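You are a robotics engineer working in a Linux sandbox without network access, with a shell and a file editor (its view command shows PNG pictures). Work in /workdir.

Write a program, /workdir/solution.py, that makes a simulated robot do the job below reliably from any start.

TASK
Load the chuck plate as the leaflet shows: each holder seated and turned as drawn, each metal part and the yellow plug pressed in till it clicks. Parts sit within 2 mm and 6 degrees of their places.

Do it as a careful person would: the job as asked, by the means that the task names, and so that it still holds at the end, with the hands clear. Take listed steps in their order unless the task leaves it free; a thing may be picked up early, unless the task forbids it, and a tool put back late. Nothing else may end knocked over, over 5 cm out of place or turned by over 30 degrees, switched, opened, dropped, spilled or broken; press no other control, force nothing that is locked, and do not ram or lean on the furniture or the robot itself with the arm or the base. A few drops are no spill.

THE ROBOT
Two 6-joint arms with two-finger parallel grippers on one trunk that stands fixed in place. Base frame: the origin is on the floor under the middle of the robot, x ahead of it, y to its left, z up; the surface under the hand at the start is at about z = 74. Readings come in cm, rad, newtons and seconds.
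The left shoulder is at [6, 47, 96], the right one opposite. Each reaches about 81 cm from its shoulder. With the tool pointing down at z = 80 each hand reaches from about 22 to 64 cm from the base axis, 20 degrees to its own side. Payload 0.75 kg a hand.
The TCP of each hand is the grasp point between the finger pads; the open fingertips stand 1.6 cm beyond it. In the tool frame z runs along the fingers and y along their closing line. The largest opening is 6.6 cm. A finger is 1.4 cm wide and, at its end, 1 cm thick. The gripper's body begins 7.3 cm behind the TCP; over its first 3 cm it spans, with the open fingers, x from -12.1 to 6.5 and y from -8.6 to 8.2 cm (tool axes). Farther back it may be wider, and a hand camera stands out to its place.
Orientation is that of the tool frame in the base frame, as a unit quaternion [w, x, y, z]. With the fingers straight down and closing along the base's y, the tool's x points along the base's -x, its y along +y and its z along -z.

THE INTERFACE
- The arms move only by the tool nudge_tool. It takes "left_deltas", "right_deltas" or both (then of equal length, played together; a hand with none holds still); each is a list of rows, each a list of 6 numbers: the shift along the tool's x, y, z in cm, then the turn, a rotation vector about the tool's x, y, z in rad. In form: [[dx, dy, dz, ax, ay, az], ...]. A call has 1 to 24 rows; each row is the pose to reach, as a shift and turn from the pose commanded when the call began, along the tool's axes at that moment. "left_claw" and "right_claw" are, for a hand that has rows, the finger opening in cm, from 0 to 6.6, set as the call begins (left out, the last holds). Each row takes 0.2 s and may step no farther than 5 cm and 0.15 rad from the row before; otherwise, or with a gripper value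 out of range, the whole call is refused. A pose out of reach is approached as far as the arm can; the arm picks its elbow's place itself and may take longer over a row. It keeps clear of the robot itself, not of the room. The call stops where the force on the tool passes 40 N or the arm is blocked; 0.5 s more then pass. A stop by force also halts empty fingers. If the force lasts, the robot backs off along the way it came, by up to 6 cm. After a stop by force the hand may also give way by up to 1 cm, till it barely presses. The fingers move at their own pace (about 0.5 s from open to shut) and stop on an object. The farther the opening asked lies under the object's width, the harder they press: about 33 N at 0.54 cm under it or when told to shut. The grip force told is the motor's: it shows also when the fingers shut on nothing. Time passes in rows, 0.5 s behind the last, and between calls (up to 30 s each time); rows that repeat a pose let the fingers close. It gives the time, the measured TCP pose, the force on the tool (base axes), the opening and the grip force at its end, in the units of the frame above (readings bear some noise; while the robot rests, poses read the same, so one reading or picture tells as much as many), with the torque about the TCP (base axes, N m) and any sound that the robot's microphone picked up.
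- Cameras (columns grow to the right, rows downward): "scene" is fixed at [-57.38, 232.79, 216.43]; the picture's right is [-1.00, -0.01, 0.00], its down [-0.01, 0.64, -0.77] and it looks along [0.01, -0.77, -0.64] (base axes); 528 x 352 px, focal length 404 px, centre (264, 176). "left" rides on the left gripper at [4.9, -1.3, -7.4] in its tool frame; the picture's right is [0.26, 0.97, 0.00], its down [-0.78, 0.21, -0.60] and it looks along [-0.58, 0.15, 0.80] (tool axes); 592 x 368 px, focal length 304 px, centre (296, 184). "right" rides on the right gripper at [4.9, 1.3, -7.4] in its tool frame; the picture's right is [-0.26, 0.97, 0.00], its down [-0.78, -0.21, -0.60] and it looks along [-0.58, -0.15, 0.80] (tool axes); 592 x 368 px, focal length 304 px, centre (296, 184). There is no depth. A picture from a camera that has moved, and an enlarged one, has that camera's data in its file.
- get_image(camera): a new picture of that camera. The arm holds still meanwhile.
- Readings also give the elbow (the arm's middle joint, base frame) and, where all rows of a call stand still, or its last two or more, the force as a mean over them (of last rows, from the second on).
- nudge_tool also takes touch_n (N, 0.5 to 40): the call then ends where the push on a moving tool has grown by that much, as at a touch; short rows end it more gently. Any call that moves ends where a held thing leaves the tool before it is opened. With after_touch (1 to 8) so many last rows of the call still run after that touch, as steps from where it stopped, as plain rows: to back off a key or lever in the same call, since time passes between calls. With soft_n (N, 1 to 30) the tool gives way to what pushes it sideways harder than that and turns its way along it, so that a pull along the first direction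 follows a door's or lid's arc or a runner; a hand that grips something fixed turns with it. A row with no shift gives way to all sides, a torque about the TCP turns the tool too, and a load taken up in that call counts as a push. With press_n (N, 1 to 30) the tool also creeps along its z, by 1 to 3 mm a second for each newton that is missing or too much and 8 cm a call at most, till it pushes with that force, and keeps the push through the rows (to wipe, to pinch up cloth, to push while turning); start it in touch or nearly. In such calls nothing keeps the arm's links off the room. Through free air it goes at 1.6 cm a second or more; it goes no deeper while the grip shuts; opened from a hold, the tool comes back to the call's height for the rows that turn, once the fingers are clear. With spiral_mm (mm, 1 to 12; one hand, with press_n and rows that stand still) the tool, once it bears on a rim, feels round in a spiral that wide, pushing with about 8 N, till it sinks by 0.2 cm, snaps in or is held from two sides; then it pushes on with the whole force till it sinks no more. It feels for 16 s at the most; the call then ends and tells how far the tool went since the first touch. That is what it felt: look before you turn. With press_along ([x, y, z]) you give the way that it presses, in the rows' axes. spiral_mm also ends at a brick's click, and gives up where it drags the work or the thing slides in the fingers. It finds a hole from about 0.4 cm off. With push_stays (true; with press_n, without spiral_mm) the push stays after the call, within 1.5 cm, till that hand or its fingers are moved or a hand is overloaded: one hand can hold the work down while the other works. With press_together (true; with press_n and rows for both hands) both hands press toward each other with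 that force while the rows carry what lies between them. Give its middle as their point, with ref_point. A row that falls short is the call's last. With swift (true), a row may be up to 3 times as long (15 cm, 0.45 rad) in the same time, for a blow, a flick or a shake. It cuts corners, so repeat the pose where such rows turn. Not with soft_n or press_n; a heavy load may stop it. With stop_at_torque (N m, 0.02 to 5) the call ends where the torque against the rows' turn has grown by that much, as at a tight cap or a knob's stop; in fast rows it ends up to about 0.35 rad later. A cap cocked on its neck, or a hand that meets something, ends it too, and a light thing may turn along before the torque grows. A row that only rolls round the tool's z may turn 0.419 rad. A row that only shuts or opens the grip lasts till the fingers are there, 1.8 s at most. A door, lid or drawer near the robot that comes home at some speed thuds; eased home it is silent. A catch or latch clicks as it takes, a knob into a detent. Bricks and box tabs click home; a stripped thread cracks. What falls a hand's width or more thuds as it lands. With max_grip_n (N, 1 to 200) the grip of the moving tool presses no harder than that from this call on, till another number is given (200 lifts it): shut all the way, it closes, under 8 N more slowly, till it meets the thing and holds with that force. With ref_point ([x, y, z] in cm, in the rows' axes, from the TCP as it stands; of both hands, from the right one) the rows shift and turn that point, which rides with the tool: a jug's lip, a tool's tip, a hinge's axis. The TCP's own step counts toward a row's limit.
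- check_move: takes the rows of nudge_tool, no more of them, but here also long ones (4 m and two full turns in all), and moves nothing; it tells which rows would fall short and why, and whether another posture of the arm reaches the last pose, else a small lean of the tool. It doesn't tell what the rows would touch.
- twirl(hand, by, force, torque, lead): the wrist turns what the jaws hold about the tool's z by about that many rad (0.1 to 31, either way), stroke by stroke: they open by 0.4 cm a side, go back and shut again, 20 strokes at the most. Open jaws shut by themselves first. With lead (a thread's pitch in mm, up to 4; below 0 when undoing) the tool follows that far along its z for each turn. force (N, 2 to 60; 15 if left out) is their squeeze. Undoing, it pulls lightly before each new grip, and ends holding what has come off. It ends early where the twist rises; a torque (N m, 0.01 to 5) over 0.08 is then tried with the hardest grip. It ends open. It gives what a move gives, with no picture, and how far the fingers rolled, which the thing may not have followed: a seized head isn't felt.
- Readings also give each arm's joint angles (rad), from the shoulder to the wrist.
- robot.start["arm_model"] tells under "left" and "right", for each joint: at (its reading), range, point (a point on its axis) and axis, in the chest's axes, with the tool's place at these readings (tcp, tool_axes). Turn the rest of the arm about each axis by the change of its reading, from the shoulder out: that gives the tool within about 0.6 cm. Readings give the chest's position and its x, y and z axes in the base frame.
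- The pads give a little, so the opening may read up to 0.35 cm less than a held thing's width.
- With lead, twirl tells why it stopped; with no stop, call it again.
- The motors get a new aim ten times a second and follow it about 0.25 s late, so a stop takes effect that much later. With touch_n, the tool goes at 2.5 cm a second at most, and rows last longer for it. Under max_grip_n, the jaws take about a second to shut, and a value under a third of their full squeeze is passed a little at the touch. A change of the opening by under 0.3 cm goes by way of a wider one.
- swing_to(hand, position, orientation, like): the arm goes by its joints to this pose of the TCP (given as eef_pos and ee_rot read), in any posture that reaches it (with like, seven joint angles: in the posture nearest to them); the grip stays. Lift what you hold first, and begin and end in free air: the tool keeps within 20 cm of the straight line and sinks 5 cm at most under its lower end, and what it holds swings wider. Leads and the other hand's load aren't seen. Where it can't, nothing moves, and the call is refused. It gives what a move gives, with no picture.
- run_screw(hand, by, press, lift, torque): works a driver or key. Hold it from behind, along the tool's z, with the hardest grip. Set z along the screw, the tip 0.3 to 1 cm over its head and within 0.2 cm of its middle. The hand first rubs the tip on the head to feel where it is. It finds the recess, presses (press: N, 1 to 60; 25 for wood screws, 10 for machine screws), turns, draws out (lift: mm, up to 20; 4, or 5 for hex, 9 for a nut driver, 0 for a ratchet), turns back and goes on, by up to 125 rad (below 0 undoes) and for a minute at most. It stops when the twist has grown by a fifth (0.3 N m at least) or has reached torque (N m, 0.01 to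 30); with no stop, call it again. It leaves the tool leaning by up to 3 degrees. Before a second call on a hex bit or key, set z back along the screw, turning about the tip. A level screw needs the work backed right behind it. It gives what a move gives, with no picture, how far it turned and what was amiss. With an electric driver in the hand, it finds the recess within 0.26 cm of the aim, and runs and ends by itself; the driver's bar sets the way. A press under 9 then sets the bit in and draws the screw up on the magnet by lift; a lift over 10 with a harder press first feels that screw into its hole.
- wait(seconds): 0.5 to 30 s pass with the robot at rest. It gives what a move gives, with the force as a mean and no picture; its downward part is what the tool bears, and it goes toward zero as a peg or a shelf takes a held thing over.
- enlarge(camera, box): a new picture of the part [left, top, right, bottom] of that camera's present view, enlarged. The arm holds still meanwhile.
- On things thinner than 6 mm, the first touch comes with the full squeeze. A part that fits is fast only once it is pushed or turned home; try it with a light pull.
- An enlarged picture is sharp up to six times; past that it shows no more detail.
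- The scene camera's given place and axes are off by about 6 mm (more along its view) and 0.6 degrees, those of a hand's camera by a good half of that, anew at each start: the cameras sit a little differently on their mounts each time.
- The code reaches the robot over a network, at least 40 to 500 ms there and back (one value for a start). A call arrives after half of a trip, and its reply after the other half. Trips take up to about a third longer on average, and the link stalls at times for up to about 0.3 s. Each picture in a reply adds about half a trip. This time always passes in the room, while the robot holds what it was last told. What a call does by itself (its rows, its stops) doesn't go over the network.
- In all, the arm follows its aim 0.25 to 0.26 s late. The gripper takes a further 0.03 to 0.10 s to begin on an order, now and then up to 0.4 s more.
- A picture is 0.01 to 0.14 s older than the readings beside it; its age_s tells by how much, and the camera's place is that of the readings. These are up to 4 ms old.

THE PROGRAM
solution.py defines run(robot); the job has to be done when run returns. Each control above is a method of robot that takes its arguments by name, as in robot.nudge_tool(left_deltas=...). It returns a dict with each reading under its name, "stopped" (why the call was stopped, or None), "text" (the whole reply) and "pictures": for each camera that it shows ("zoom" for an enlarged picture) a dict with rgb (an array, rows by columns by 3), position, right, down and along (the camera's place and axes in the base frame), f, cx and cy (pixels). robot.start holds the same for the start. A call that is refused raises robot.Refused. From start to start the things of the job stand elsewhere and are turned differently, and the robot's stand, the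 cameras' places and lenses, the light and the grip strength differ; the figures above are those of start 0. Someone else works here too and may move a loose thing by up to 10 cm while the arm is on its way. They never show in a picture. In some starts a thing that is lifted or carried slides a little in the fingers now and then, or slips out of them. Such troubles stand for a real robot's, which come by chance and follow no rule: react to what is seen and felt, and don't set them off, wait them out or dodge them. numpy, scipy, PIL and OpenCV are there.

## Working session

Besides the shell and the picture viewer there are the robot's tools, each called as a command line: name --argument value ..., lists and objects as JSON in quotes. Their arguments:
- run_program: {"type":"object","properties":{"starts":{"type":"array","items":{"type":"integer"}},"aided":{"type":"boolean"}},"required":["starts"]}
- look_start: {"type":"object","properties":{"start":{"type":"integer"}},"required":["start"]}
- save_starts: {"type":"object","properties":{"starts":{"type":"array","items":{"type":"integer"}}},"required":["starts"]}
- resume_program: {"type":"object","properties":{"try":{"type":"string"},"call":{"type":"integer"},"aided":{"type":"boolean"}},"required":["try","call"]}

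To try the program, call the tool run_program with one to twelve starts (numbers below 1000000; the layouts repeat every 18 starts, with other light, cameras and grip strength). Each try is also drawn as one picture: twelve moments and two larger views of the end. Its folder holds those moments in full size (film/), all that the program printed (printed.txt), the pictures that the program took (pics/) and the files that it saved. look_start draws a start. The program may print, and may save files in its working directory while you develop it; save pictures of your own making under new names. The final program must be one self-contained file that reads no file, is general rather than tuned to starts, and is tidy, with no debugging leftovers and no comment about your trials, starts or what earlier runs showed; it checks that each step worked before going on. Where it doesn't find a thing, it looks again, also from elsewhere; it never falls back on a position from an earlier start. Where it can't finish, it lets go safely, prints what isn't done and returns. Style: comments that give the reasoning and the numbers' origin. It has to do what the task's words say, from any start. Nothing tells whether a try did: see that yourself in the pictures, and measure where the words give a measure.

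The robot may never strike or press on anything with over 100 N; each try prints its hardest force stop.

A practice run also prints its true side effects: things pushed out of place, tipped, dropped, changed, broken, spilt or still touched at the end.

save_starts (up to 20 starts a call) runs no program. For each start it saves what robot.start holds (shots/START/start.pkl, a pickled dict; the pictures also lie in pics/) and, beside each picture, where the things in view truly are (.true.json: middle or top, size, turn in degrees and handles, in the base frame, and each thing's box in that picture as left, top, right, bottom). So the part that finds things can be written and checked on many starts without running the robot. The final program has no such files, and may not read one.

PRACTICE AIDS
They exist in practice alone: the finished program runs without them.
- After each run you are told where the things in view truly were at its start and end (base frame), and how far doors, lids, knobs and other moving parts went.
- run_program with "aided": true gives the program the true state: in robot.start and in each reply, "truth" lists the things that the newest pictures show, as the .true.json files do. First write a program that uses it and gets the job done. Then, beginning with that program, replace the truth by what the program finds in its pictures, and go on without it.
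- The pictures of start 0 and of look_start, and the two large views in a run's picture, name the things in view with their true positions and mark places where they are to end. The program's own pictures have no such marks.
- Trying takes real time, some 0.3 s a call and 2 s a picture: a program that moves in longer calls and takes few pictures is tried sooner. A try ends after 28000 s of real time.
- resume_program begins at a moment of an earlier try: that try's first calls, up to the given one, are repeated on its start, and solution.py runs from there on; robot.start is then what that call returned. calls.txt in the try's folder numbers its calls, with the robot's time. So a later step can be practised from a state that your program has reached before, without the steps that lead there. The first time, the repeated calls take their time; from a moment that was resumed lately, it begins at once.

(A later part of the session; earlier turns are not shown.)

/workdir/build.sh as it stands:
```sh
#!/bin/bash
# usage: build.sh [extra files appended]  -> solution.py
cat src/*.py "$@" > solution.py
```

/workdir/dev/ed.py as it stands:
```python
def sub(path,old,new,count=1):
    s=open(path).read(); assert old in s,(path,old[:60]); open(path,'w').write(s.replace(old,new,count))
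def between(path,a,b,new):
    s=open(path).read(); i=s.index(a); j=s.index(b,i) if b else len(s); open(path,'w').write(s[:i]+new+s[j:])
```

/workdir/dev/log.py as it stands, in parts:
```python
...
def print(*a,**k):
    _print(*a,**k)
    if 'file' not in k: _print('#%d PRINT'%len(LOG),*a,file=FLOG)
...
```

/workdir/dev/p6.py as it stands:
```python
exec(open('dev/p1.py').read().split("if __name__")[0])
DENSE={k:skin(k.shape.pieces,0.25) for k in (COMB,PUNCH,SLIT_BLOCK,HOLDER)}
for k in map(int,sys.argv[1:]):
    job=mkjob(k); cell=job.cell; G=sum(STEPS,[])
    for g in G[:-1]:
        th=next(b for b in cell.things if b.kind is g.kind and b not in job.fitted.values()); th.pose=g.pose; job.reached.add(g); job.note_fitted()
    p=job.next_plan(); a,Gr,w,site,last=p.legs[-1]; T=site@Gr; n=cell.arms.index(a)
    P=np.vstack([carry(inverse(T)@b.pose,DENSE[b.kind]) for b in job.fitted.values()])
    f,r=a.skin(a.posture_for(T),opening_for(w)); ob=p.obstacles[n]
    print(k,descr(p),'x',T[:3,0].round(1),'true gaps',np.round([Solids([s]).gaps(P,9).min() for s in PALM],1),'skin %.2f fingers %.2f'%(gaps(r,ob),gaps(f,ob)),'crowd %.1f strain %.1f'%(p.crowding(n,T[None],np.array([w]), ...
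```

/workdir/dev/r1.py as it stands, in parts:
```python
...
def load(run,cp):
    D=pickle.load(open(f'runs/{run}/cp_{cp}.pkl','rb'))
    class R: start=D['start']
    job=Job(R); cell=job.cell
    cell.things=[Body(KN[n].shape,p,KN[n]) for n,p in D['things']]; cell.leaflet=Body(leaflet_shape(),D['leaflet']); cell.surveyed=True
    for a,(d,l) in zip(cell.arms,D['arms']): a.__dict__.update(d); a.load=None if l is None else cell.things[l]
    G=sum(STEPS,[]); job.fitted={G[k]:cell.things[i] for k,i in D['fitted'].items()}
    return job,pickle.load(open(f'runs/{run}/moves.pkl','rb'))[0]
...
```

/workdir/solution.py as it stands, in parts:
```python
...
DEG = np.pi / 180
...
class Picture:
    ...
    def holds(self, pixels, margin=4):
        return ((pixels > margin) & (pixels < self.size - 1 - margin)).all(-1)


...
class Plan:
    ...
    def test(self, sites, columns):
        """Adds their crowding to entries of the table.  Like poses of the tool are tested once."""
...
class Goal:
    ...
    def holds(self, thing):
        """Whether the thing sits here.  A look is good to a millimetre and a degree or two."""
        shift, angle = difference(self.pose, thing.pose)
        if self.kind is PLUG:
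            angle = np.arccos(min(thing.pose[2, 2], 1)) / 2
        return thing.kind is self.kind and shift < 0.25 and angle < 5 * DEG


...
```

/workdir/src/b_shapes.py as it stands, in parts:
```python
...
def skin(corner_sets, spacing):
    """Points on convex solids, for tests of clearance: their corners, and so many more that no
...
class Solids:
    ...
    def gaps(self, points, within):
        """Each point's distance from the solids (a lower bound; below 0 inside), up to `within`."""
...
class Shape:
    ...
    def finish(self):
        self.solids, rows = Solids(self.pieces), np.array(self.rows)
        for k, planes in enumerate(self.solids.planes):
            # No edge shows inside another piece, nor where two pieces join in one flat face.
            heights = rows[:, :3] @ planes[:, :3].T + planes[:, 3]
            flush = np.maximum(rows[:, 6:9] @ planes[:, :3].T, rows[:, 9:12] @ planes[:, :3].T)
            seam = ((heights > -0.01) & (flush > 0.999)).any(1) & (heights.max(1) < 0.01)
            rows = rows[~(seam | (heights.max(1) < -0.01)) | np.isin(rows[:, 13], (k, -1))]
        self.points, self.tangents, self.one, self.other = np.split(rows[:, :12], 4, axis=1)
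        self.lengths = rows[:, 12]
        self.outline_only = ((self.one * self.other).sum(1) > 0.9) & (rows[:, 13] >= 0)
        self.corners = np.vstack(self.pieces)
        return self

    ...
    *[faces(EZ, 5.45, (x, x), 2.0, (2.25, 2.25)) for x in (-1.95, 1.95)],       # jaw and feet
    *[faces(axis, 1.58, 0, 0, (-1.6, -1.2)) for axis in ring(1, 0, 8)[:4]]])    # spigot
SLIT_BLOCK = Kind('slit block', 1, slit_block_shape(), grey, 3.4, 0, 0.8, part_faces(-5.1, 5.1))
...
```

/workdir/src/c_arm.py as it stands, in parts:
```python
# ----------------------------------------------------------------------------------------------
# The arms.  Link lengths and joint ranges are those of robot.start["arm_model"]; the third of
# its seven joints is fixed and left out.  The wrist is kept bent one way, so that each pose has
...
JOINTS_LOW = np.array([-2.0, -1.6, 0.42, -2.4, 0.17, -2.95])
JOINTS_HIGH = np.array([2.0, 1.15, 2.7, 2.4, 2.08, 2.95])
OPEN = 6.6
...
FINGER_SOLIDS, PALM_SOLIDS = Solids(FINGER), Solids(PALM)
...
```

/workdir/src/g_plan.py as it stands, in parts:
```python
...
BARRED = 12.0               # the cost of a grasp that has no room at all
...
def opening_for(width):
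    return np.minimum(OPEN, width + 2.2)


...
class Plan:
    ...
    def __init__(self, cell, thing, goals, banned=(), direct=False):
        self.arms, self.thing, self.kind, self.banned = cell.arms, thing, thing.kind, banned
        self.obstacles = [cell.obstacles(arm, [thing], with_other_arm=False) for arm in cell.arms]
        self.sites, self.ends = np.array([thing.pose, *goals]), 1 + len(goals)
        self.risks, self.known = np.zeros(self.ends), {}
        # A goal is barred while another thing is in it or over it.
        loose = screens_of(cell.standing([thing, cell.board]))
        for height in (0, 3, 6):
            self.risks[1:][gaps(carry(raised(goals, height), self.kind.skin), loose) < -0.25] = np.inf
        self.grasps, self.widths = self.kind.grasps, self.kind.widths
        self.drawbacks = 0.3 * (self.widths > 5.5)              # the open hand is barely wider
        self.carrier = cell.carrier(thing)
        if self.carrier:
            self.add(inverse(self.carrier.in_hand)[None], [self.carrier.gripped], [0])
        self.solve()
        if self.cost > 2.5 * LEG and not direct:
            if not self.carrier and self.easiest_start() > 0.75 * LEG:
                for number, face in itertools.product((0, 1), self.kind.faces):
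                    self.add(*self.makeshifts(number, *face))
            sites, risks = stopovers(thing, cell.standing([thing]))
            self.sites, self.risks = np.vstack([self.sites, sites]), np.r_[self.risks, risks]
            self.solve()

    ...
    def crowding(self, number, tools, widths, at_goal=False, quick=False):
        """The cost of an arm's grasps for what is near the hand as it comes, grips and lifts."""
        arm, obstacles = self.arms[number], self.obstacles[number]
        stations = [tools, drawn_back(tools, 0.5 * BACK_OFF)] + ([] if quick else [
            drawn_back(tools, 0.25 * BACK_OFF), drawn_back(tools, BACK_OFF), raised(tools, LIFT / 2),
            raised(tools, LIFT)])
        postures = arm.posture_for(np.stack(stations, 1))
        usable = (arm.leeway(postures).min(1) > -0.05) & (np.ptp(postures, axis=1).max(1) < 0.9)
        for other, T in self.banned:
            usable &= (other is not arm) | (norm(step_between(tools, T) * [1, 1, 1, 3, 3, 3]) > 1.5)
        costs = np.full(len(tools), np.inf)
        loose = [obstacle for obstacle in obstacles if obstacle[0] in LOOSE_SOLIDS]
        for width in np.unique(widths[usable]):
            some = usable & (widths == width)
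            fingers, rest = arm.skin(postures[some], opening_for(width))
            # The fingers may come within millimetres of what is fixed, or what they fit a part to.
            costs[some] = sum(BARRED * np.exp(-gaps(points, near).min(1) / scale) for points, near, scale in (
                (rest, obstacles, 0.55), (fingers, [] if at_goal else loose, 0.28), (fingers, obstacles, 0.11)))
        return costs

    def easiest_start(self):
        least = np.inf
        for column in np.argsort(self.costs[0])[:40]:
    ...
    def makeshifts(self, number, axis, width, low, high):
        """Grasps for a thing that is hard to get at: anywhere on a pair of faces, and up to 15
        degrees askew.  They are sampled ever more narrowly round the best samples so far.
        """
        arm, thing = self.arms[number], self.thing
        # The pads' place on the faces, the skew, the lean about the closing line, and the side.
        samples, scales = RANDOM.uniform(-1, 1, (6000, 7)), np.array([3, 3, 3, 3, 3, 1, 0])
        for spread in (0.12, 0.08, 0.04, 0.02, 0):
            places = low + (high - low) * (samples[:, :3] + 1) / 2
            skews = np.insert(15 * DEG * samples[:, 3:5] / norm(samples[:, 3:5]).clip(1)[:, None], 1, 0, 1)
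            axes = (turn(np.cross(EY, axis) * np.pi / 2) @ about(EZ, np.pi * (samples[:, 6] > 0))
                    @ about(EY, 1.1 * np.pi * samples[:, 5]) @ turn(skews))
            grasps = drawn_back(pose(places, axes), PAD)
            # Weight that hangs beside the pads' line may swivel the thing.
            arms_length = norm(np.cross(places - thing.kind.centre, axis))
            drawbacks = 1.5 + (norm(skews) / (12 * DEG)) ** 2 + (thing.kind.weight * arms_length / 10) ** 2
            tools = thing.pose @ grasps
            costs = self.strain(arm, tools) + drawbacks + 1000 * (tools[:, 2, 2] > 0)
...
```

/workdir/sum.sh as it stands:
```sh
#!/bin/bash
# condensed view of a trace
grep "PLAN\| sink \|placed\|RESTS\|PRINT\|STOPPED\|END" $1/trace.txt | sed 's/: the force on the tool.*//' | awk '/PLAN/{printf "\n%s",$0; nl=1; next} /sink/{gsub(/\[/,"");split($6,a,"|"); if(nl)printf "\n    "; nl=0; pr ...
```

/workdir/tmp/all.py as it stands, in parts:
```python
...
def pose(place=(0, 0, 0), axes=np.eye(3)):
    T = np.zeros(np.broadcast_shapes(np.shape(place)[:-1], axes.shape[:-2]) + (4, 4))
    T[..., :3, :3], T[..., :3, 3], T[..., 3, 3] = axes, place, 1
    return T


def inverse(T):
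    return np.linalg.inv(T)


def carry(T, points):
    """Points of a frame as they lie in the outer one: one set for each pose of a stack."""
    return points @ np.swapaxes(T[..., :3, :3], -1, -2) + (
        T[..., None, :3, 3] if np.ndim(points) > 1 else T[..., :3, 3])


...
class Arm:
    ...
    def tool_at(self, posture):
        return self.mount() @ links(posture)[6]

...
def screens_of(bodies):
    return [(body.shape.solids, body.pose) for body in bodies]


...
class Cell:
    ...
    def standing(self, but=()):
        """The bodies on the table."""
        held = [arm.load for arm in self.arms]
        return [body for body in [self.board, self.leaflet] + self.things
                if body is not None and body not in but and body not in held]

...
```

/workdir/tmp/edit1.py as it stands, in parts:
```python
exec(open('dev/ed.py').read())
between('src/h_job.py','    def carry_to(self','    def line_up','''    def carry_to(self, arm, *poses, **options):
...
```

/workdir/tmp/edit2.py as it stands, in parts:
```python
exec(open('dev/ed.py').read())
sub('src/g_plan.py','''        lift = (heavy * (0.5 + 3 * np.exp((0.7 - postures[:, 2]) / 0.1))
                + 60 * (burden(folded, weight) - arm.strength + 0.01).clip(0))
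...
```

```bash
cd /workdir && grep -n "shape.corners\|\.corners" src/*.py | cut -c1-150; python - <<'E'
exec(open('dev/ed.py').read())
sub('src/b_shapes.py','''        self.corners = np.vstack(self.pieces)
''','''        self.corners = np.vstack(self.pieces)[ConvexHull(np.vstack(self.pieces)).vertices]
''')
G='src/g_plan.py'
sub(G,'''        loose = screens_of(cell.standing([thing, cell.board]))
''','''        others = cell.standing([thing, cell.board])
        loose = screens_of(others)
        self.corners = np.vstack([carry(body.pose, body.shape.corners) for body in others or [cell.board]])
''')
sub(G,'''            fingers, rest = arm.skin(postures[some], opening_for(width))
            # The fingers may come within millimetres of what is fixed, or what they fit a part to.
            costs[some] = sum(BARRED * np.exp(-gaps(points, near).min(1) / scale) for points, near, scale in (
                (rest, obstacles, 0.55), (fingers, [] if at_goal else loose, 0.28), (fingers, obstacles, 0.11)))
''','''            fingers, rest = arm.skin(postures[some], opening_for(width))
            # A corner may reach in between the points of the palm's skin.
            pokes = gaps(carry(inverse(arm.tool_at(postures[some])), self.corners), [(PALM_SOLIDS, pose())])
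            # The fingers may come within millimetres of what is fixed, or what they fit a part to.
            costs[some] = BARRED * (np.exp(-np.minimum(gaps(rest, obstacles), pokes).min(1) / 0.55)
                                    + np.exp(-gaps(fingers, [] if at_goal else loose).min(1) / 0.28)
                                    + np.exp(-gaps(fingers, obstacles).min(1) / 0.11))
''')
E
(python dev/p6.py 4 8 2 > tmp/o1.txt 2>&1; python dev/p5.py 12 >> tmp/o1.txt 2>&1 ) &  python dev/p5.py 16 > tmp/o2.txt 2>&1; wait; cat tmp/o1.txt tmp/o2.txt | cut -c1-220; cat dev/q1.py; python dev/q1.py 12 16 6 14
```

```text
src/b_shapes.py:62:        self.corners = [np.asarray(c, float) for c in corner_sets]
src/b_shapes.py:64:                       for c in self.corners]
src/b_shapes.py:65:        self.low = np.array([c.min(0) for c in self.corners])
src/b_shapes.py:66:        self.high = np.array([c.max(0) for c in self.corners])
src/b_shapes.py:153:        self.corners = np.vstack(self.pieces)
src/b_shapes.py:315:        self.skin, self.foot = skin(shape.pieces, 0.8), -shape.corners[:, 2].min()
src/c_arm.py:97:FINGER_SKIN, FOREARM_SKIN = skin(FINGER, 0.7), skin(FOREARM_SOLIDS.corners, 4.0)
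src/d_vision.py:97:                for corners in solids.corners:
src/e_search.py:81:        rises = -(shape.corners @ turns[:, 2].T).min(0)
src/g_plan.py:30:    rises = -(kind.shape.corners @ turns[:, 2].T).min(0)
src/g_plan.py:175:        floor = (self.kind.shape.corners @ self.sites[:, 2, :3].T).min(0) + self.sites[:, 2, 3]
src/h_job.py:331:                    lowest = carry(tool @ arm.in_hand, thing.shape.corners)[:, 2].min()
4 plug 18.7 [r2.2 11>10 b0.74>0.58 e1.14>1.78@-6,-23U; l2.2 10>10 b0.78>0.46 e0.90>2.13@6,25U; l2.2 0>0 b0.48>0.63 e2.03>1.50@1,-4] x [ 0.  1. -0.] true gaps [3.6 0.9 1.2 2.9] skin 0.92 fingers 0.51 crowd 2.4 strain 0.0
8 plug 12.4 [r2.2 21>20 b0.76>0.55 e1.09>1.83@6,-29U; r2.2 0>0 b0.52>0.65 e1.91>1.41@1,-4] x [-0.  1. -0.] true gaps [3.6 0.9 1.2 2.9] skin 0.92 fingers 0.51 crowd 2.4 strain 0.0
2 plug 12.2 [r2.2 40>40 b0.51>0.64 e2.04>1.61@1,-4] x [-0.8  0.  -0.6] true gaps [0.5 4.4 3.9 3.9] skin 0.52 fingers 0.24 crowd 6.1 strain 1.0
12 brass comb [25.351 -6.573  0.236] axis [ 0.633 -0.774  0.017]
  r w2.5 pad [ 0.  -1.8  0.2] lean 75 q [ 0.29  1.14  1.29  1.93  0.95 -0.89] b1.06 draw 4.3 strain 7.4 crowd 74008306946.6 leeway [0.01 0.05 0.08 0.13 0.1 ] gapsF -2.48 R -4.97
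16 holder [28.26  14.433  1.783] axis [ 0.999 -0.046 -0.008]
  l w1.6 pad [ 0.   0.  -1.6] lean 44 q [-0.72  1.15  0.78  0.53  0.54  2.01] b1.02 draw 8.2 strain 7.4 crowd 101.0 leeway [0.   0.07 0.14 0.25 0.06] gapsF 0.58 R -1.17
  l w1.6 pad [ 0.   0.  -1.6] lean 43 q [-0.58  1.15  0.77 -0.44  0.55  2.66] b1.02 draw 11.8 strain 7.7 crowd 12.5 leeway [0.   0.07 0.14 0.15 0.06] gapsF 0.79 R -0.02
exec(open('dev/p1.py').read().split("if __name__")[0])
ims=[]
for k in range(18):
    cell=mkcell(k); im=np.full((300,380,3),255,np.uint8); f=lambda p:np.c_[190-p[:,1]*3,215-p[:,0]*4*.75].astype(np.int32)
    for b in [cell.board,cell.leaflet]+cell.things:
        col={'plug':(0,220,255),'brass comb':(0,140,200),'dovetail punch':(0,0,0),'holder':(200,80,80),'slit block':(0,160,0)}.get(b.kind and b.kind.name,(170,170,170))
        for c in b.shape.pieces:
            h=cv2.convexHull(f(carry(b.pose,c)))
            cv2.fillConvexPoly(im,h,col) if b.kind else cv2.polylines(im,[h],True,col)
    for a in cell.arms:
        m=a.mount()[:3,3]
        for r in (50,60): cv2.circle(im,tuple(map(int,f(m[None])[0])),r*3,(200,160,255))
    cv2.putText(im,str(k),(5,20),0,.7,(0,0,255)); ims.append(im[70:280])
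    print(k,[(b.kind.name[-4:],[int(norm((b.pose[:3,3]-a.mount()[:3,3])[:2])) for a in cell.arms],'%.0f'%(np.arccos(b.pose[2,2])/DEG)) for b in cell.things if min(norm((b.pose[:3,3]-a.mount()[:3,3])[:2]) for a in cell.arms)>55])
sheet(ims,'tmp/s.png',4,1.0,['']*18)
0 [('plug', [65, 59], '1'), ('comb', [87, 61], '0'), ('lder', [65, 85], '90'), ('lock', [64, 66], '0')]
1 [('unch', [66, 57], '0'), ('lder', [57, 92], '0'), ('lder', [60, 79], '1'), ('lder', [66, 74], '1'), ('lock', [87, 60], '0')]
2 [('comb', [90, 62], '90'), ('lder', [68, 76], '0'), ('lder', [73, 61], '0'), ('lder', [66, 57], '0')]
3 [('unch', [93, 56], '0'), ('lder', [79, 62], '0'), ('lder', [57, 87], '0'), ('lder', [57, 67], '4')]
4 [('plug', [80, 57], '1'), ('comb', [64, 58], '0'), ('unch', [68, 76], '0'), ('lder', [58, 71], '0'), ('lder', [61, 83], '0'), ('lder', [56, 92], '0')]
5 [('plug', [78, 58], '1'), ('comb', [71, 63], '0'), ('lder', [63, 80], '0'), ('lder', [57, 65], '61')]
6 [('plug', [79, 58], '0'), ('lder', [71, 85], '90'), ('lder', [61, 99], '0'), ('lder', [59, 70], '0')]
7 [('unch', [63, 59], '1'), ('lder', [70, 73], '90'), ('lder', [64, 81], '0')]
8 [('plug', [87, 61], '1'), ('comb', [69, 56], '0'), ('lder', [73, 69], '0'), ('lder', [61, 61], '0')]
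9 [('lder', [68, 73], '0'), ('lder', [60, 83], '0'), ('lock', [81, 71], '90')]
10 [('comb', [92, 66], '89'), ('lder', [97, 61], '1'), ('lder', [59, 86], '0'), ('lder', [62, 66], '44')]
11 [('plug', [72, 56], '0'), ('comb', [93, 59], '90'), ('lder', [75, 66], '0'), ('lder', [65, 57], '90')]
12 [('comb', [81, 65], '89'), ('lder', [64, 81], '0')]
13 [('lder', [77, 64], '0'), ('lder', [59, 62], '44')]
14 [('comb', [81, 65], '90'), ('lder', [69, 78], '90'), ('lder', [72, 58], '0'), ('lder', [56, 87], '0')]
15 [('lder', [71, 69], '0')]
16 [('comb', [83, 64], '89'), ('lder', [72, 77], '90'), ('lder', [78, 72], '90')]
17 [('plug', [82, 59], '1'), ('lder', [61, 83], '0'), ('lder', [61, 62], '90')]
```

```bash
cd /workdir && sed -i 's/for k in range(18):/for k in map(int,sys.argv[1:]):/; s/np.full((300,380,3)/np.full((560,760,3)/; s/190-p\[:,1\]\*3,215-p\[:,0\]\*4\*.75/380-p[:,1]*8,390-p[:,0]*8/; s/r\*3,(200/r*8,(200/; s/im\[70:280\]/im[:500]/; s/,4,1.0,/,2,1.0,/' dev/q1.py && python dev/q1.py 12 16 6 14 >/dev/null
```

```text
(no output)
```

View /workdir/tmp/s.png

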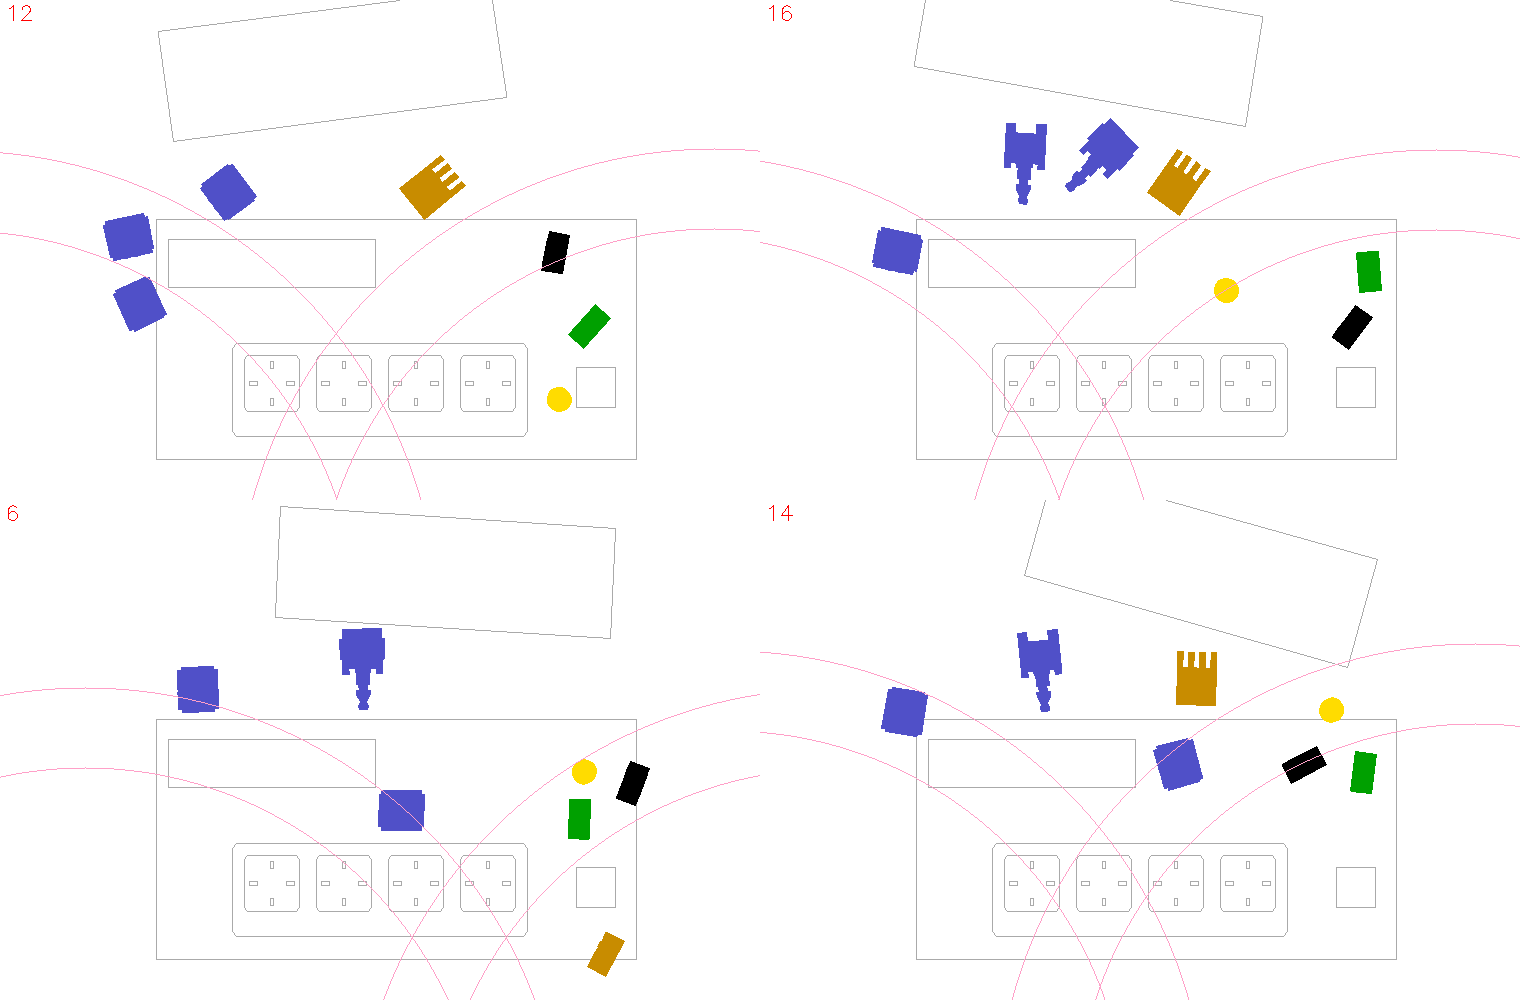

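```bash
cd /workdir && python - <<'E'
import pickle
s=pickle.load(open('runs/031_start24/cp_34.pkl','rb'))['start']
print(s['arm_model']['left']['range'])
exec(open('dev/ed.py').read())
sub('src/c_arm.py','JOINTS_HIGH = np.array([2.0, 1.15,','JOINTS_HIGH = np.array([2.0, 1.2,')
sub('src/b_shapes.py','(-1.6, -1.2)) for axis','(-2.9, -1.2)) for axis')
sub('src/g_plan.py','np.insert(15 * DEG * samples','np.insert(28 * DEG * samples')
sub('src/g_plan.py','and up to 15\n','and up to 28\n')
E
python dev/p1.py 12 6 > tmp/o1.txt 2>&1 &  python dev/p1.py 16 > tmp/o2.txt 2>&1; wait; cat tmp/o1.txt tmp/o2.txt | cut -c1-220
```

```text
[[-3.05433, 3.05433], [-1.81514, 1.22173], [0.0, 0.0], [0.03491, 3.10669], [-3.05433, 3.05433], [-1.8326, 2.19911], [-3.05433, 3.05433]]
12 done 7 t33 
    lder 14.5 [l5.6 30>30 b0.94>0.97 e1.08>0.96@16,4U; r5.0 30>30 b0.94>0.74 e1.08>1.42@1,-14]
    comb 69.1 [r4.9 MK[-0.7  0.   2. ] 44>43 b1.13>1.03 e0.92>0.91@18,-14L; r4.9 20>70 b0.99>0.87 e1.34>1.87@1,4] R4/1s/room2.6
    comb 22.0 [r4.9 20>70 b0.99>0.87 e1.34>1.87@1,4]
    plug 12.1 [r2.2 38>40 b0.50>0.57 e2.01>1.85@1,-4]
6 done 7 t52 
    lder 42.5 [l1.6 MK[ 0.   0.  -2.9] 31>31 b1.01>0.80 e0.74>1.19@3,25L; l5.6 40>50 b0.50>0.91 e2.47>1.14@1,-14]
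    lder 16.0 [l5.6 40>50 b0.50>0.91 e2.47>1.14@1,-14]
    comb 16.0 [r2.5 0>0 b0.71>0.82 e1.93>1.68@-6,-23U; l4.9 40>40 b1.12>0.78 e1.10>1.86@1,4]
    lock 17.1 [r4.9 20>20 b0.83>0.96 e1.39>0.86@9,-11U; l2.5 30>30 b0.96>0.59 e1.02>1.92@1,14]
    comb 10.8 [l4.9 40>40 b1.12>0.78 e1.10>1.86@1,4] R5/2s/room2.5
    lock 8.2 [l2.5 30>30 b0.96>0.59 e1.02>1.92@1,14]
    plug 11.4 [r2.2 50>50 b0.68>0.77 e1.54>1.01@1,-4]
16 done 7 t110 
    lder 44.8 [l1.6 MK[ 0.   0.  -2.9] 38>38 b1.02>0.61 e0.72>2.21@3,25L; l5.0 20>70 b0.85>0.84 e1.08>1.44@16,22U; l5.6 20>20 b0.87>0.92 e1.22>1.00@1,4] R5/21s/room0.8
    lder 16.4 [l5.0 20>70 b0.85>0.84 e1.08>1.44@16,22U; l5.6 20>20 b0.87>0.92 e1.22>1.00@1,4]
    lder 30.5 [r5.5 MK[-2.  -1.5  2.2] 48>48 b1.01>0.79 e0.97>1.71@15,-5L; r5.6 10>10 b0.90>0.85 e1.09>1.24@18,-17L; r5.6 40>50 b0.85>0.77 e1.23>1.25@1,-14] R4/2s/room1.3
    lder 14.9 [r5.6 10>10 b0.90>0.85 e1.09>1.24@18,-17L; r5.6 40>50 b0.85>0.77 e1.23>1.25@1,-14]
    lder 8.5 [r5.6 40>50 b0.85>0.77 e1.23>1.25@1,-14]
    comb 41.4 [r4.9 MK[-0.7  0.  -1.7] 26>25 b1.11>0.96 e0.99>1.14@15,-17L; r4.9 30>60 b0.96>0.81 e1.19>1.95@1,4] R4/0s/room1.5
    comb 13.6 [r4.9 30>60 b0.96>0.81 e1.19>1.95@1,4]
```

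```bash
cd /workdir && sed -i 's/JOINTS_HIGH = np.array(\[2.0, 1.2,/JOINTS_HIGH = np.array([2.0, 1.18,/' src/c_arm.py && ./build.sh dev/log.py && python -c "exec(open('solution.py').read())" && rm -f trace.txt
```

```text
(no output)
```

run_program --starts '[30,34,42,28]'

```text
start 30: the program ran to its end; ended at 1138 s after 432 calls; force stops 0; side effects: none; picture: runs/032_start30/film.png
truly, at the start (base frame, cm): sprung holder middle [54.8, 26.4, 79.0], turned 12.0 degrees; sprung holder middle [46.4, 25.0, 79.0], turned 115.0 degrees; sprung holder middle [60.4, 14.0, 79.0], turned 127.0 degrees; slit block middle [43.6, -31.1, 80.1], turned -131.0 degrees; brass comb middle [60.9, -11.5, 75.3], turned -70.0 degrees; dovetail punch middle [52.8, -26.9, 78.8], turned 79.0 degrees; blanking plug middle [34.5, -27.3, 77.0], turned -32.0 degrees; chuck plate middle [35.7, -5.0, 77.9], turned -90.0 degrees; chuck kit board middle [42.0, -7.0, 76.9], turned -90.0 degrees
truly, at the end (base frame, cm): sprung holder middle [36.5, -0.6, 80.8], turned 90.0 degrees; sprung holder middle [36.5, 8.4, 80.8], turned 0.0 degrees; sprung holder middle [36.5, -18.5, 80.8], turned 0.0 degrees; slit block middle [36.5, 8.4, 88.5], turned -180.0 degrees; brass comb middle [36.5, -0.6, 86.7], turned 90.0 degrees; dovetail punch middle [36.5, -18.5, 87.2], turned 180.0 degrees; blanking plug middle [36.5, -9.5, 80.4], turned 96.0 degrees; blue parts case middle [34.0, -56.0, 74.8], turned -8.0 degrees; red parts case middle [48.0, -55.5, 74.8], turned 7.0 degrees; brown mailer left inner wall middle [38.1, -67.6, 74.1], turned to 0.0 degrees (shut 90.0, open 0.0); brown mailer left wall top middle [38.1, -70.8, 74.1], turned to 0.0 degrees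 (shut 90.0, open 0.0); brown mailer left outer wall middle [38.1, -74.0, 74.1], turned to -0.0 degrees (shut 90.0, open 0.0); brown mailer left front ear middle [30.1, -75.0, 74.1], turned to -0.0 degrees (shut 90.0, open 0.0)
truly, parts that move: brown mailer left inner wall turns from 90 (shut) to 0 (open) degrees: 0 at the start, 0 to 0 on the way, 0 at the end; brown mailer left outer wall turns from 90 (shut) to 0 (open) degrees: -0 at the start, -0 to -0 on the way, -0 at the end; brown mailer left front ear turns from 90 (shut) to 0 (open) degrees: -0 at the start, -0 to -0 on the way, -0 at the end; brown mailer left wall top turns from 90 (shut) to 0 (open) degrees: 0 at the start, 0 to 0 on the way, 0 at the end; brown mailer left back ear turns from 90 (shut) to 0 (open) degrees: 0 at the start, 0 to 0 on the way, 0 at the end; brown mailer left lid wing turns from 90 (shut) to 0 (open) degrees: 0 at the start, 0 to 0 on the way, 0 at the end
the right arm: stopped in row 5 (right hand): the held thing left the tool; the commanded pose is now the measured one
the brass comb slipped out of the fingers
The chuck plate is loaded.

start 34: the program ran to its end; ended at 2468 s after 665 calls; force stops 4, the hardest at 54 N; side effects: load holder0 on the floor; post rack was pushed out of place; load holder0 was dropped, not set down; load holder1 was dropped, not set down; picture: runs/032_start34/film.png
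truly, at the start (base frame, cm): sprung holder middle [63.9, 4.4, 76.8], turned 88.0 degrees; sprung holder middle [64.3, -4.6, 76.5], turned 135.0 degrees; sprung holder middle [53.0, 20.3, 79.0], turned -12.0 degrees; slit block middle [50.4, -38.6, 80.1], turned 93.0 degrees; brass comb middle [61.6, -14.8, 75.3], turned -35.0 degrees; dovetail punch middle [43.5, -36.5, 78.8], turned -126.0 degrees; blanking plug middle [48.1, -20.8, 77.0], turned -102.0 degrees; chuck plate middle [35.7, -10.0, 77.9], turned -90.0 degrees; chuck kit board middle [42.0, -12.0, 76.9], turned -90.0 degrees
truly, at the end (base frame, cm): sprung holder middle [31.1, 55.8, 2.5], turned 49.0 degrees; sprung holder middle [36.5, -23.4, 80.8], turned 180.0 degrees; sprung holder middle [36.5, 3.5, 80.8], turned 0.0 degrees; slit block middle [36.5, 3.5, 88.5], turned 0.0 degrees; brass comb middle [61.6, -14.8, 75.3], turned -35.0 degrees; dovetail punch middle [36.5, -23.4, 87.2], turned 0.0 degrees; blanking plug middle [36.5, -14.5, 80.4], turned 72.0 degrees; blue parts case middle [34.0, -61.1, 74.8], turned -9.0 degrees; brown mailer left inner wall middle [38.1, -72.6, 74.1], turned to 0.0 degrees (shut 90.0, open 0.0); red parts case middle [49.0, -69.1, 74.8], turned 1.0 degrees
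truly, parts that move: brown mailer left inner wall turns from 90 (shut) to 0 (open) degrees: 0 at the start, 0 to 0 on the way, 0 at the end; brown mailer left lid wing turns from 90 (shut) to 0 (open) degrees: 0 at the start, 0 to 0 on the way, 0 at the end; brown mailer left outer wall turns from 90 (shut) to 0 (open) degrees: -0 at the start, -0 to -0 on the way, -0 at the end; brown mailer left back ear turns from 90 (shut) to 0 (open) degrees: 0 at the start, 0 to 0 on the way, 0 at the end; brown mailer left front ear turns from 90 (shut) to 0 (open) degrees: -0 at the start, -0 to -0 on the way, -0 at the end; brown mailer back wall turns from 90 (shut) to 0 (open) degrees: -0 at the start, -0 to -0 on the way, -0 at the end; brown mailer left wall top turns from 90 (shut) to 0 (open) degrees: 0 at the start, 0 to 0 on the way, 0 at the end; brown mailer lid turns from 90 (shut) to 0 (open) degrees: -0 at the start, -0 to -0 on the way, -0 at the end
the holder is not where it was
the holder slipped out of the fingers
the holder has not reached its place
the holder slipped out of the fingers
the right arm: stopped in row 16 (right hand): the force on the tool passed its limit at 45 N (the readings are from after the stop); the commanded pose is now the measured one
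the right arm: stopped in row 6 (right hand): the force on the tool passed its limit at 48 N (the readings are from after the stop); the commanded pose is now the measured one
the right arm: stopped in row 6 (right hand): the force on the tool passed its limit at 54 N (the readings are from after the stop); the commanded pose is now the measured one
the right arm: stopped in row 6 (right hand): the force on the tool passed its limit at 53 N (the readings are from after the stop); the commanded pose is now the measured one
the holder would not go into its place
the holder slipped out of the fingers
the holder has not reached its place
the holder slipped out of the fingers
Not done: the holder at chuck 2, the brass comb at chuck 2

start 42: the program ran to its end; ended at 1010 s after 431 calls; force stops 0; side effects: none; picture: runs/032_start42/film.png
truly, at the start (base frame, cm): sprung holder middle [50.6, 7.3, 80.0], turned 180.0 degrees; sprung holder middle [65.7, 32.7, 79.0], turned -89.0 degrees; sprung holder middle [68.2, 12.1, 76.5], turned 151.0 degrees; slit block middle [49.5, -14.9, 80.1], turned 89.0 degrees; chuck plate middle [40.7, 10.0, 77.9], turned -90.0 degrees; chuck kit board middle [47.0, 8.0, 76.9], turned -90.0 degrees; brown mailer front wall middle [35.0, -71.0, 74.1], turned to -0.0 degrees (shut 90.0, open 0.0); brown mailer right front ear middle [35.1, -82.0, 74.1], turned to -0.0 degrees (shut 90.0, open 0.0); brown mailer middle [43.1, -71.0, 74.1], turned -90.0 degrees; brown mailer left front ear middle [35.1, -60.0, 74.1], turned to -0.0 degrees (shut 90.0, open 0.0); brown mailer right outer wall middle [43.1, -83.0, 74.1], turned to -0.0 degrees (shut 90.0, open 0.0); brown mailer left outer wall middle [43.1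, -59.0, 74.1], turned to -0.0 degrees (shut 90.0, open 0.0); brown mailer right wall top middle [43.1, -86.2, 74.1], turned to 0.0 degrees (shut 90.0, open 0.0); brown mailer back wall middle [51.3, -71.0, 74.1], turned to -0.0 degrees (shut 90.0, open 0.0); brown mailer left wall top middle [43.1, -55.8, 74.1], turned to 0.0 degrees (shut 90.0, open 0.0); brown mailer right inner wall middle [43.1, -89.4, 74.1], turned to 0.0 degrees (shut 90.0, open 0.0)
truly, at the end (base frame, cm): sprung holder middle [41.5, 14.4, 80.8], turned -90.0 degrees; sprung holder middle [41.5, 23.5, 80.8], turned -180.0 degrees; sprung holder middle [41.5, -3.5, 80.8], turned 0.0 degrees; slit block middle [41.5, 23.5, 88.5], turned 0.0 degrees; brass comb middle [41.5, 14.4, 86.7], turned 90.0 degrees; dovetail punch middle [41.5, -3.5, 87.2], turned 180.0 degrees; blanking plug middle [41.5, 5.5, 80.4], turned -99.0 degrees; blue parts case middle [39.0, -41.0, 74.8], turned -8.0 degrees; brown mailer left inner wall middle [43.1, -52.6, 74.1], turned to 0.0 degrees (shut 90.0, open 0.0); brown mailer left front ear middle [35.1, -60.0, 74.1], turned to -0.0 degrees (shut 90.0, open 0.0); brown mailer left wall top middle [43.1, -55.8, 74.1], turned to 0.0 degrees (shut 90.0, open 0.0); brown mailer left outer wall middle [43.1, -59.0, 74.1], turned to -0.0 degrees (shut 90.0, open 0.0); red parts case middle [53.0, -40.5, 74.8], turned 7.0 degrees; brown mailer left back ear middle [51.1, -60.0, 74.1], turned to 0.0 degrees (shut 90.0, open 0.0); brown mailer front wall middle [35.0, -71.0, 74.1], turned to -0.0 degrees (shut 90.0, open 0.0); brown mailer middle [43.1, -71.0, 74.1], turned -90.0 degrees
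truly, parts that move: brown mailer front wall turns from 90 (shut) to 0 (open) degrees: -0 at the start, -0 to -0 on the way, -0 at the end; brown mailer right front ear turns from 90 (shut) to 0 (open) degrees: -0 at the start, -0 to -0 on the way, -0 at the end; brown mailer left front ear turns from 90 (shut) to 0 (open) degrees: -0 at the start, -0 to -0 on the way, -0 at the end; brown mailer right outer wall turns from 90 (shut) to 0 (open) degrees: -0 at the start, -0 to -0 on the way, -0 at the end; brown mailer left outer wall turns from 90 (shut) to 0 (open) degrees: -0 at the start, -0 to -0 on the way, -0 at the end; brown mailer right wall top turns from 90 (shut) to 0 (open) degrees: 0 at the start, 0 to 0 on the way, 0 at the end; brown mailer back wall turns from 90 (shut) to 0 (open) degrees: -0 at the start, -0 to -0 on the way, -0 at the end; brown mailer left wall top turns from 90 (shut) to 0 (open) degrees: 0 at the start, 0 to 0 on the way, 0 at the end
the holder is not where it was
the holder is not where it was
The chuck plate is loaded.

start 28: the program ran to its end; ended at 832 s after 338 calls; force stops 0; side effects: none; picture: runs/032_start28/film.png
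truly, at the start (base frame, cm): sprung holder middle [58.4, 22.3, 79.0], turned 65.0 degrees; sprung holder middle [49.5, 3.9, 79.0], turned -180.0 degrees; sprung holder middle [65.2, -29.1, 79.0], turned -132.0 degrees; slit block middle [52.0, -34.7, 80.1], turned -124.0 degrees; brass comb middle [67.1, -21.5, 75.3], turned -174.0 degrees; dovetail punch middle [32.5, -40.9, 78.8], turned -58.0 degrees; blanking plug middle [38.4, -31.9, 77.0], turned 109.0 degrees; chuck plate middle [40.7, -10.0, 77.9], turned -90.0 degrees; chuck kit board middle [47.0, -12.0, 76.9], turned -90.0 degrees
truly, at the end (base frame, cm): sprung holder middle [41.5, 3.5, 80.8], turned 0.0 degrees; sprung holder middle [41.5, -5.5, 80.8], turned -90.0 degrees; sprung holder middle [41.5, -23.5, 80.8], turned 180.0 degrees; slit block middle [41.5, 3.5, 88.5], turned -180.0 degrees; brass comb middle [41.5, -5.5, 86.7], turned -90.0 degrees; dovetail punch middle [41.5, -23.5, 87.2], turned 0.0 degrees; blanking plug middle [41.5, -14.5, 80.4], turned -6.0 degrees; blue parts case middle [39.0, -61.0, 74.8], turned -8.0 degrees; red parts case middle [53.0, -60.5, 74.8], turned 7.0 degrees; brown mailer left inner wall middle [43.1, -72.6, 74.1], turned to 0.0 degrees (shut 90.0, open 0.0)
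truly, parts that move: brown mailer left inner wall turns from 90 (shut) to 0 (open) degrees: 0 at the start, 0 to 0 on the way, 0 at the end; brown mailer left outer wall turns from 90 (shut) to 0 (open) degrees: -0 at the start, -0 to -0 on the way, -0 at the end; brown mailer left front ear turns from 90 (shut) to 0 (open) degrees: -0 at the start, -0 to -0 on the way, -0 at the end; brown mailer left back ear turns from 90 (shut) to 0 (open) degrees: 0 at the start, 0 to 0 on the way, 0 at the end; brown mailer left wall top turns from 90 (shut) to 0 (open) degrees: 0 at the start, 0 to 0 on the way, 0 at the end
The chuck plate is loaded.
```

```bash
cd /workdir && ./sum.sh runs/032_start34 | cut -c1-200 | head -75
```

```text
#74 PLAN lder 4.4 [l5.0 9>10 b0.87>0.83 e1.12>1.31@1,14]
    0:4.51 0:3.86 0:3.29 0:2.86 0:2.34 0:1.94 0:1.55 0:0.97 0:0.58 0:0.07 0:0.06 4:0.06 8:0.06 
   #103 placed False [0.00 -0.05 0.06|0.1 -0.0 -0.0]
   #107 RESTS [ 0.78 13.51  5.77] [ 0.01 -0.02  1.  ]
#107 PLAN lder 45.0 [l1.6 MK[ 0.   0.  -2.7] 39>39 b1.02>0.61 e0.77>2.22@3,25L; l5.0 20>70 b0.85>0.84 e1.08>1.45@16,22U; l5.6 20>20 b0.87>0.92 e1.23>1.01@1,4]
    0:0.19 0:-0.00 0:0.10 4:-0.17 4:-0.20 8:-0.23 
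   #142 placed False [-0.22 -0.04 -0.23|0.7 0.4 -0.1]
   #146 PRINT the holder is not where it was
#157 PLAN lder 18.8 [l5.6 MK[-1.4  0.   2.6] 25>64 b0.69>0.80 e1.76>1.65@16,22U; l5.6 20>20 b0.88>0.92 e1.19>1.01@1,4]
   #168 PRINT the holder slipped out of the fingers
   #168 PRINT the holder has not reached its place
#251 PLAN lder 27.1 [r5.5 MK[-2.  -1.9  2.2] 47>42 b1.00>0.60 e0.99>2.22@12,-20L; r5.0 40>50 b0.82>0.53 e1.19>2.25@1,-14]
   #259 PRINT the holder slipped out of the fingers
#335 PLAN lder 29.6 [r5.5 MK[-2.  -2.   2.2] 45>44 b1.00>0.83 e0.97>1.08@12,-17L; r5.6 30>60 b0.63>0.70 e2.08>1.96@1,4]
   #356 PRINT the right arm: stopped in row 16 (right hand)
   #357 placed False [-0.97 0.49 1.30|-2.6 22.6 1.0]
   #358 PRINT the right arm: stopped in row 6 (right hand)
   #359 placed False [-1.22 1.21 2.29|-4.9 22.5 2.7]
   #360 PRINT the right arm: stopped in row 6 (right hand)
   #361 placed False [-1.54 2.00 3.29|-7.2 22.4 4.5]
   #362 PRINT the right arm: stopped in row 6 (right hand)
   #363 placed False [-1.85 2.65 4.01|-9.5 22.2 5.6]
   #363 PRINT the holder would not go into its place
   #366 PRINT the holder slipped out of the fingers
   #366 PRINT the holder has not reached its place
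#443 PLAN lder 19.4 [r5.0 MK[0.  1.7 4.2] 34>58 b0.58>0.62 e2.23>2.01@1,-4U; r5.0 0>0 b0.70>0.60 e1.65>1.93@1,-14]
   #451 PRINT the holder slipped out of the fingers
#526 PLAN lder 7.9 [r5.0 40>50 b0.51>0.53 e2.45>2.25@1,-14]
    0:4.64 0:4.16 0:3.74 0:3.19 0:2.69 0:2.23 0:1.76 0:1.27 0:0.77 0:0.24 0:0.07 0:0.07 4:0.06 8:0.04 
   #561 placed False [-0.00 -0.11 0.03|0.1 -0.0 0.0]
   #565 RESTS [  0.83 -13.47   5.81] [-0.   -0.01  1.  ]
#565 PLAN lock 4.8 [r2.5 20>20 b0.80>0.88 e1.24>1.09@1,14]
    0:2.47 0:1.89 0:1.35 0:0.96 0:0.39 0:0.06 0:0.07 4:0.07 8:-0.02 
   #593 placed True [0.06 -0.14 0.04|-0.4 -0.0 0.2]
   #597 RESTS [ 0.87 13.48 13.3 ] [ 0.01 -0.    1.  ]
#597 PLAN unch 4.1 [r2.5 0>0 b0.70>0.67 e1.93>1.88@1,-14]
    0:2.65 0:2.19 0:1.69 0:1.09 0:0.53 0:0.17 0:0.15 4:0.10 
   #623 placed True [-0.07 -0.05 0.06|-0.4 -0.0 -0.0]
   #627 RESTS [  0.79 -13.54  12.31] [-0.01  0.    1.  ]
#627 PLAN plug 4.9 [r2.2 20>20 b0.68>0.62 e1.32>1.53@1,-4]
    0:1.77 0:1.29 0:0.77 0:0.21 0:0.11 4:-0.13 
   #651 placed True [0.04 -0.13 -0.15|-0.9 -0.4 -0.0]
   #655 RESTS [ 0.82 -4.52  5.5 ] [0.02 0.03 1.  ]
   #665 PRINT Not done: the holder at chuck 2, the brass comb at chuck 2
   #665 END cpu 1368
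```

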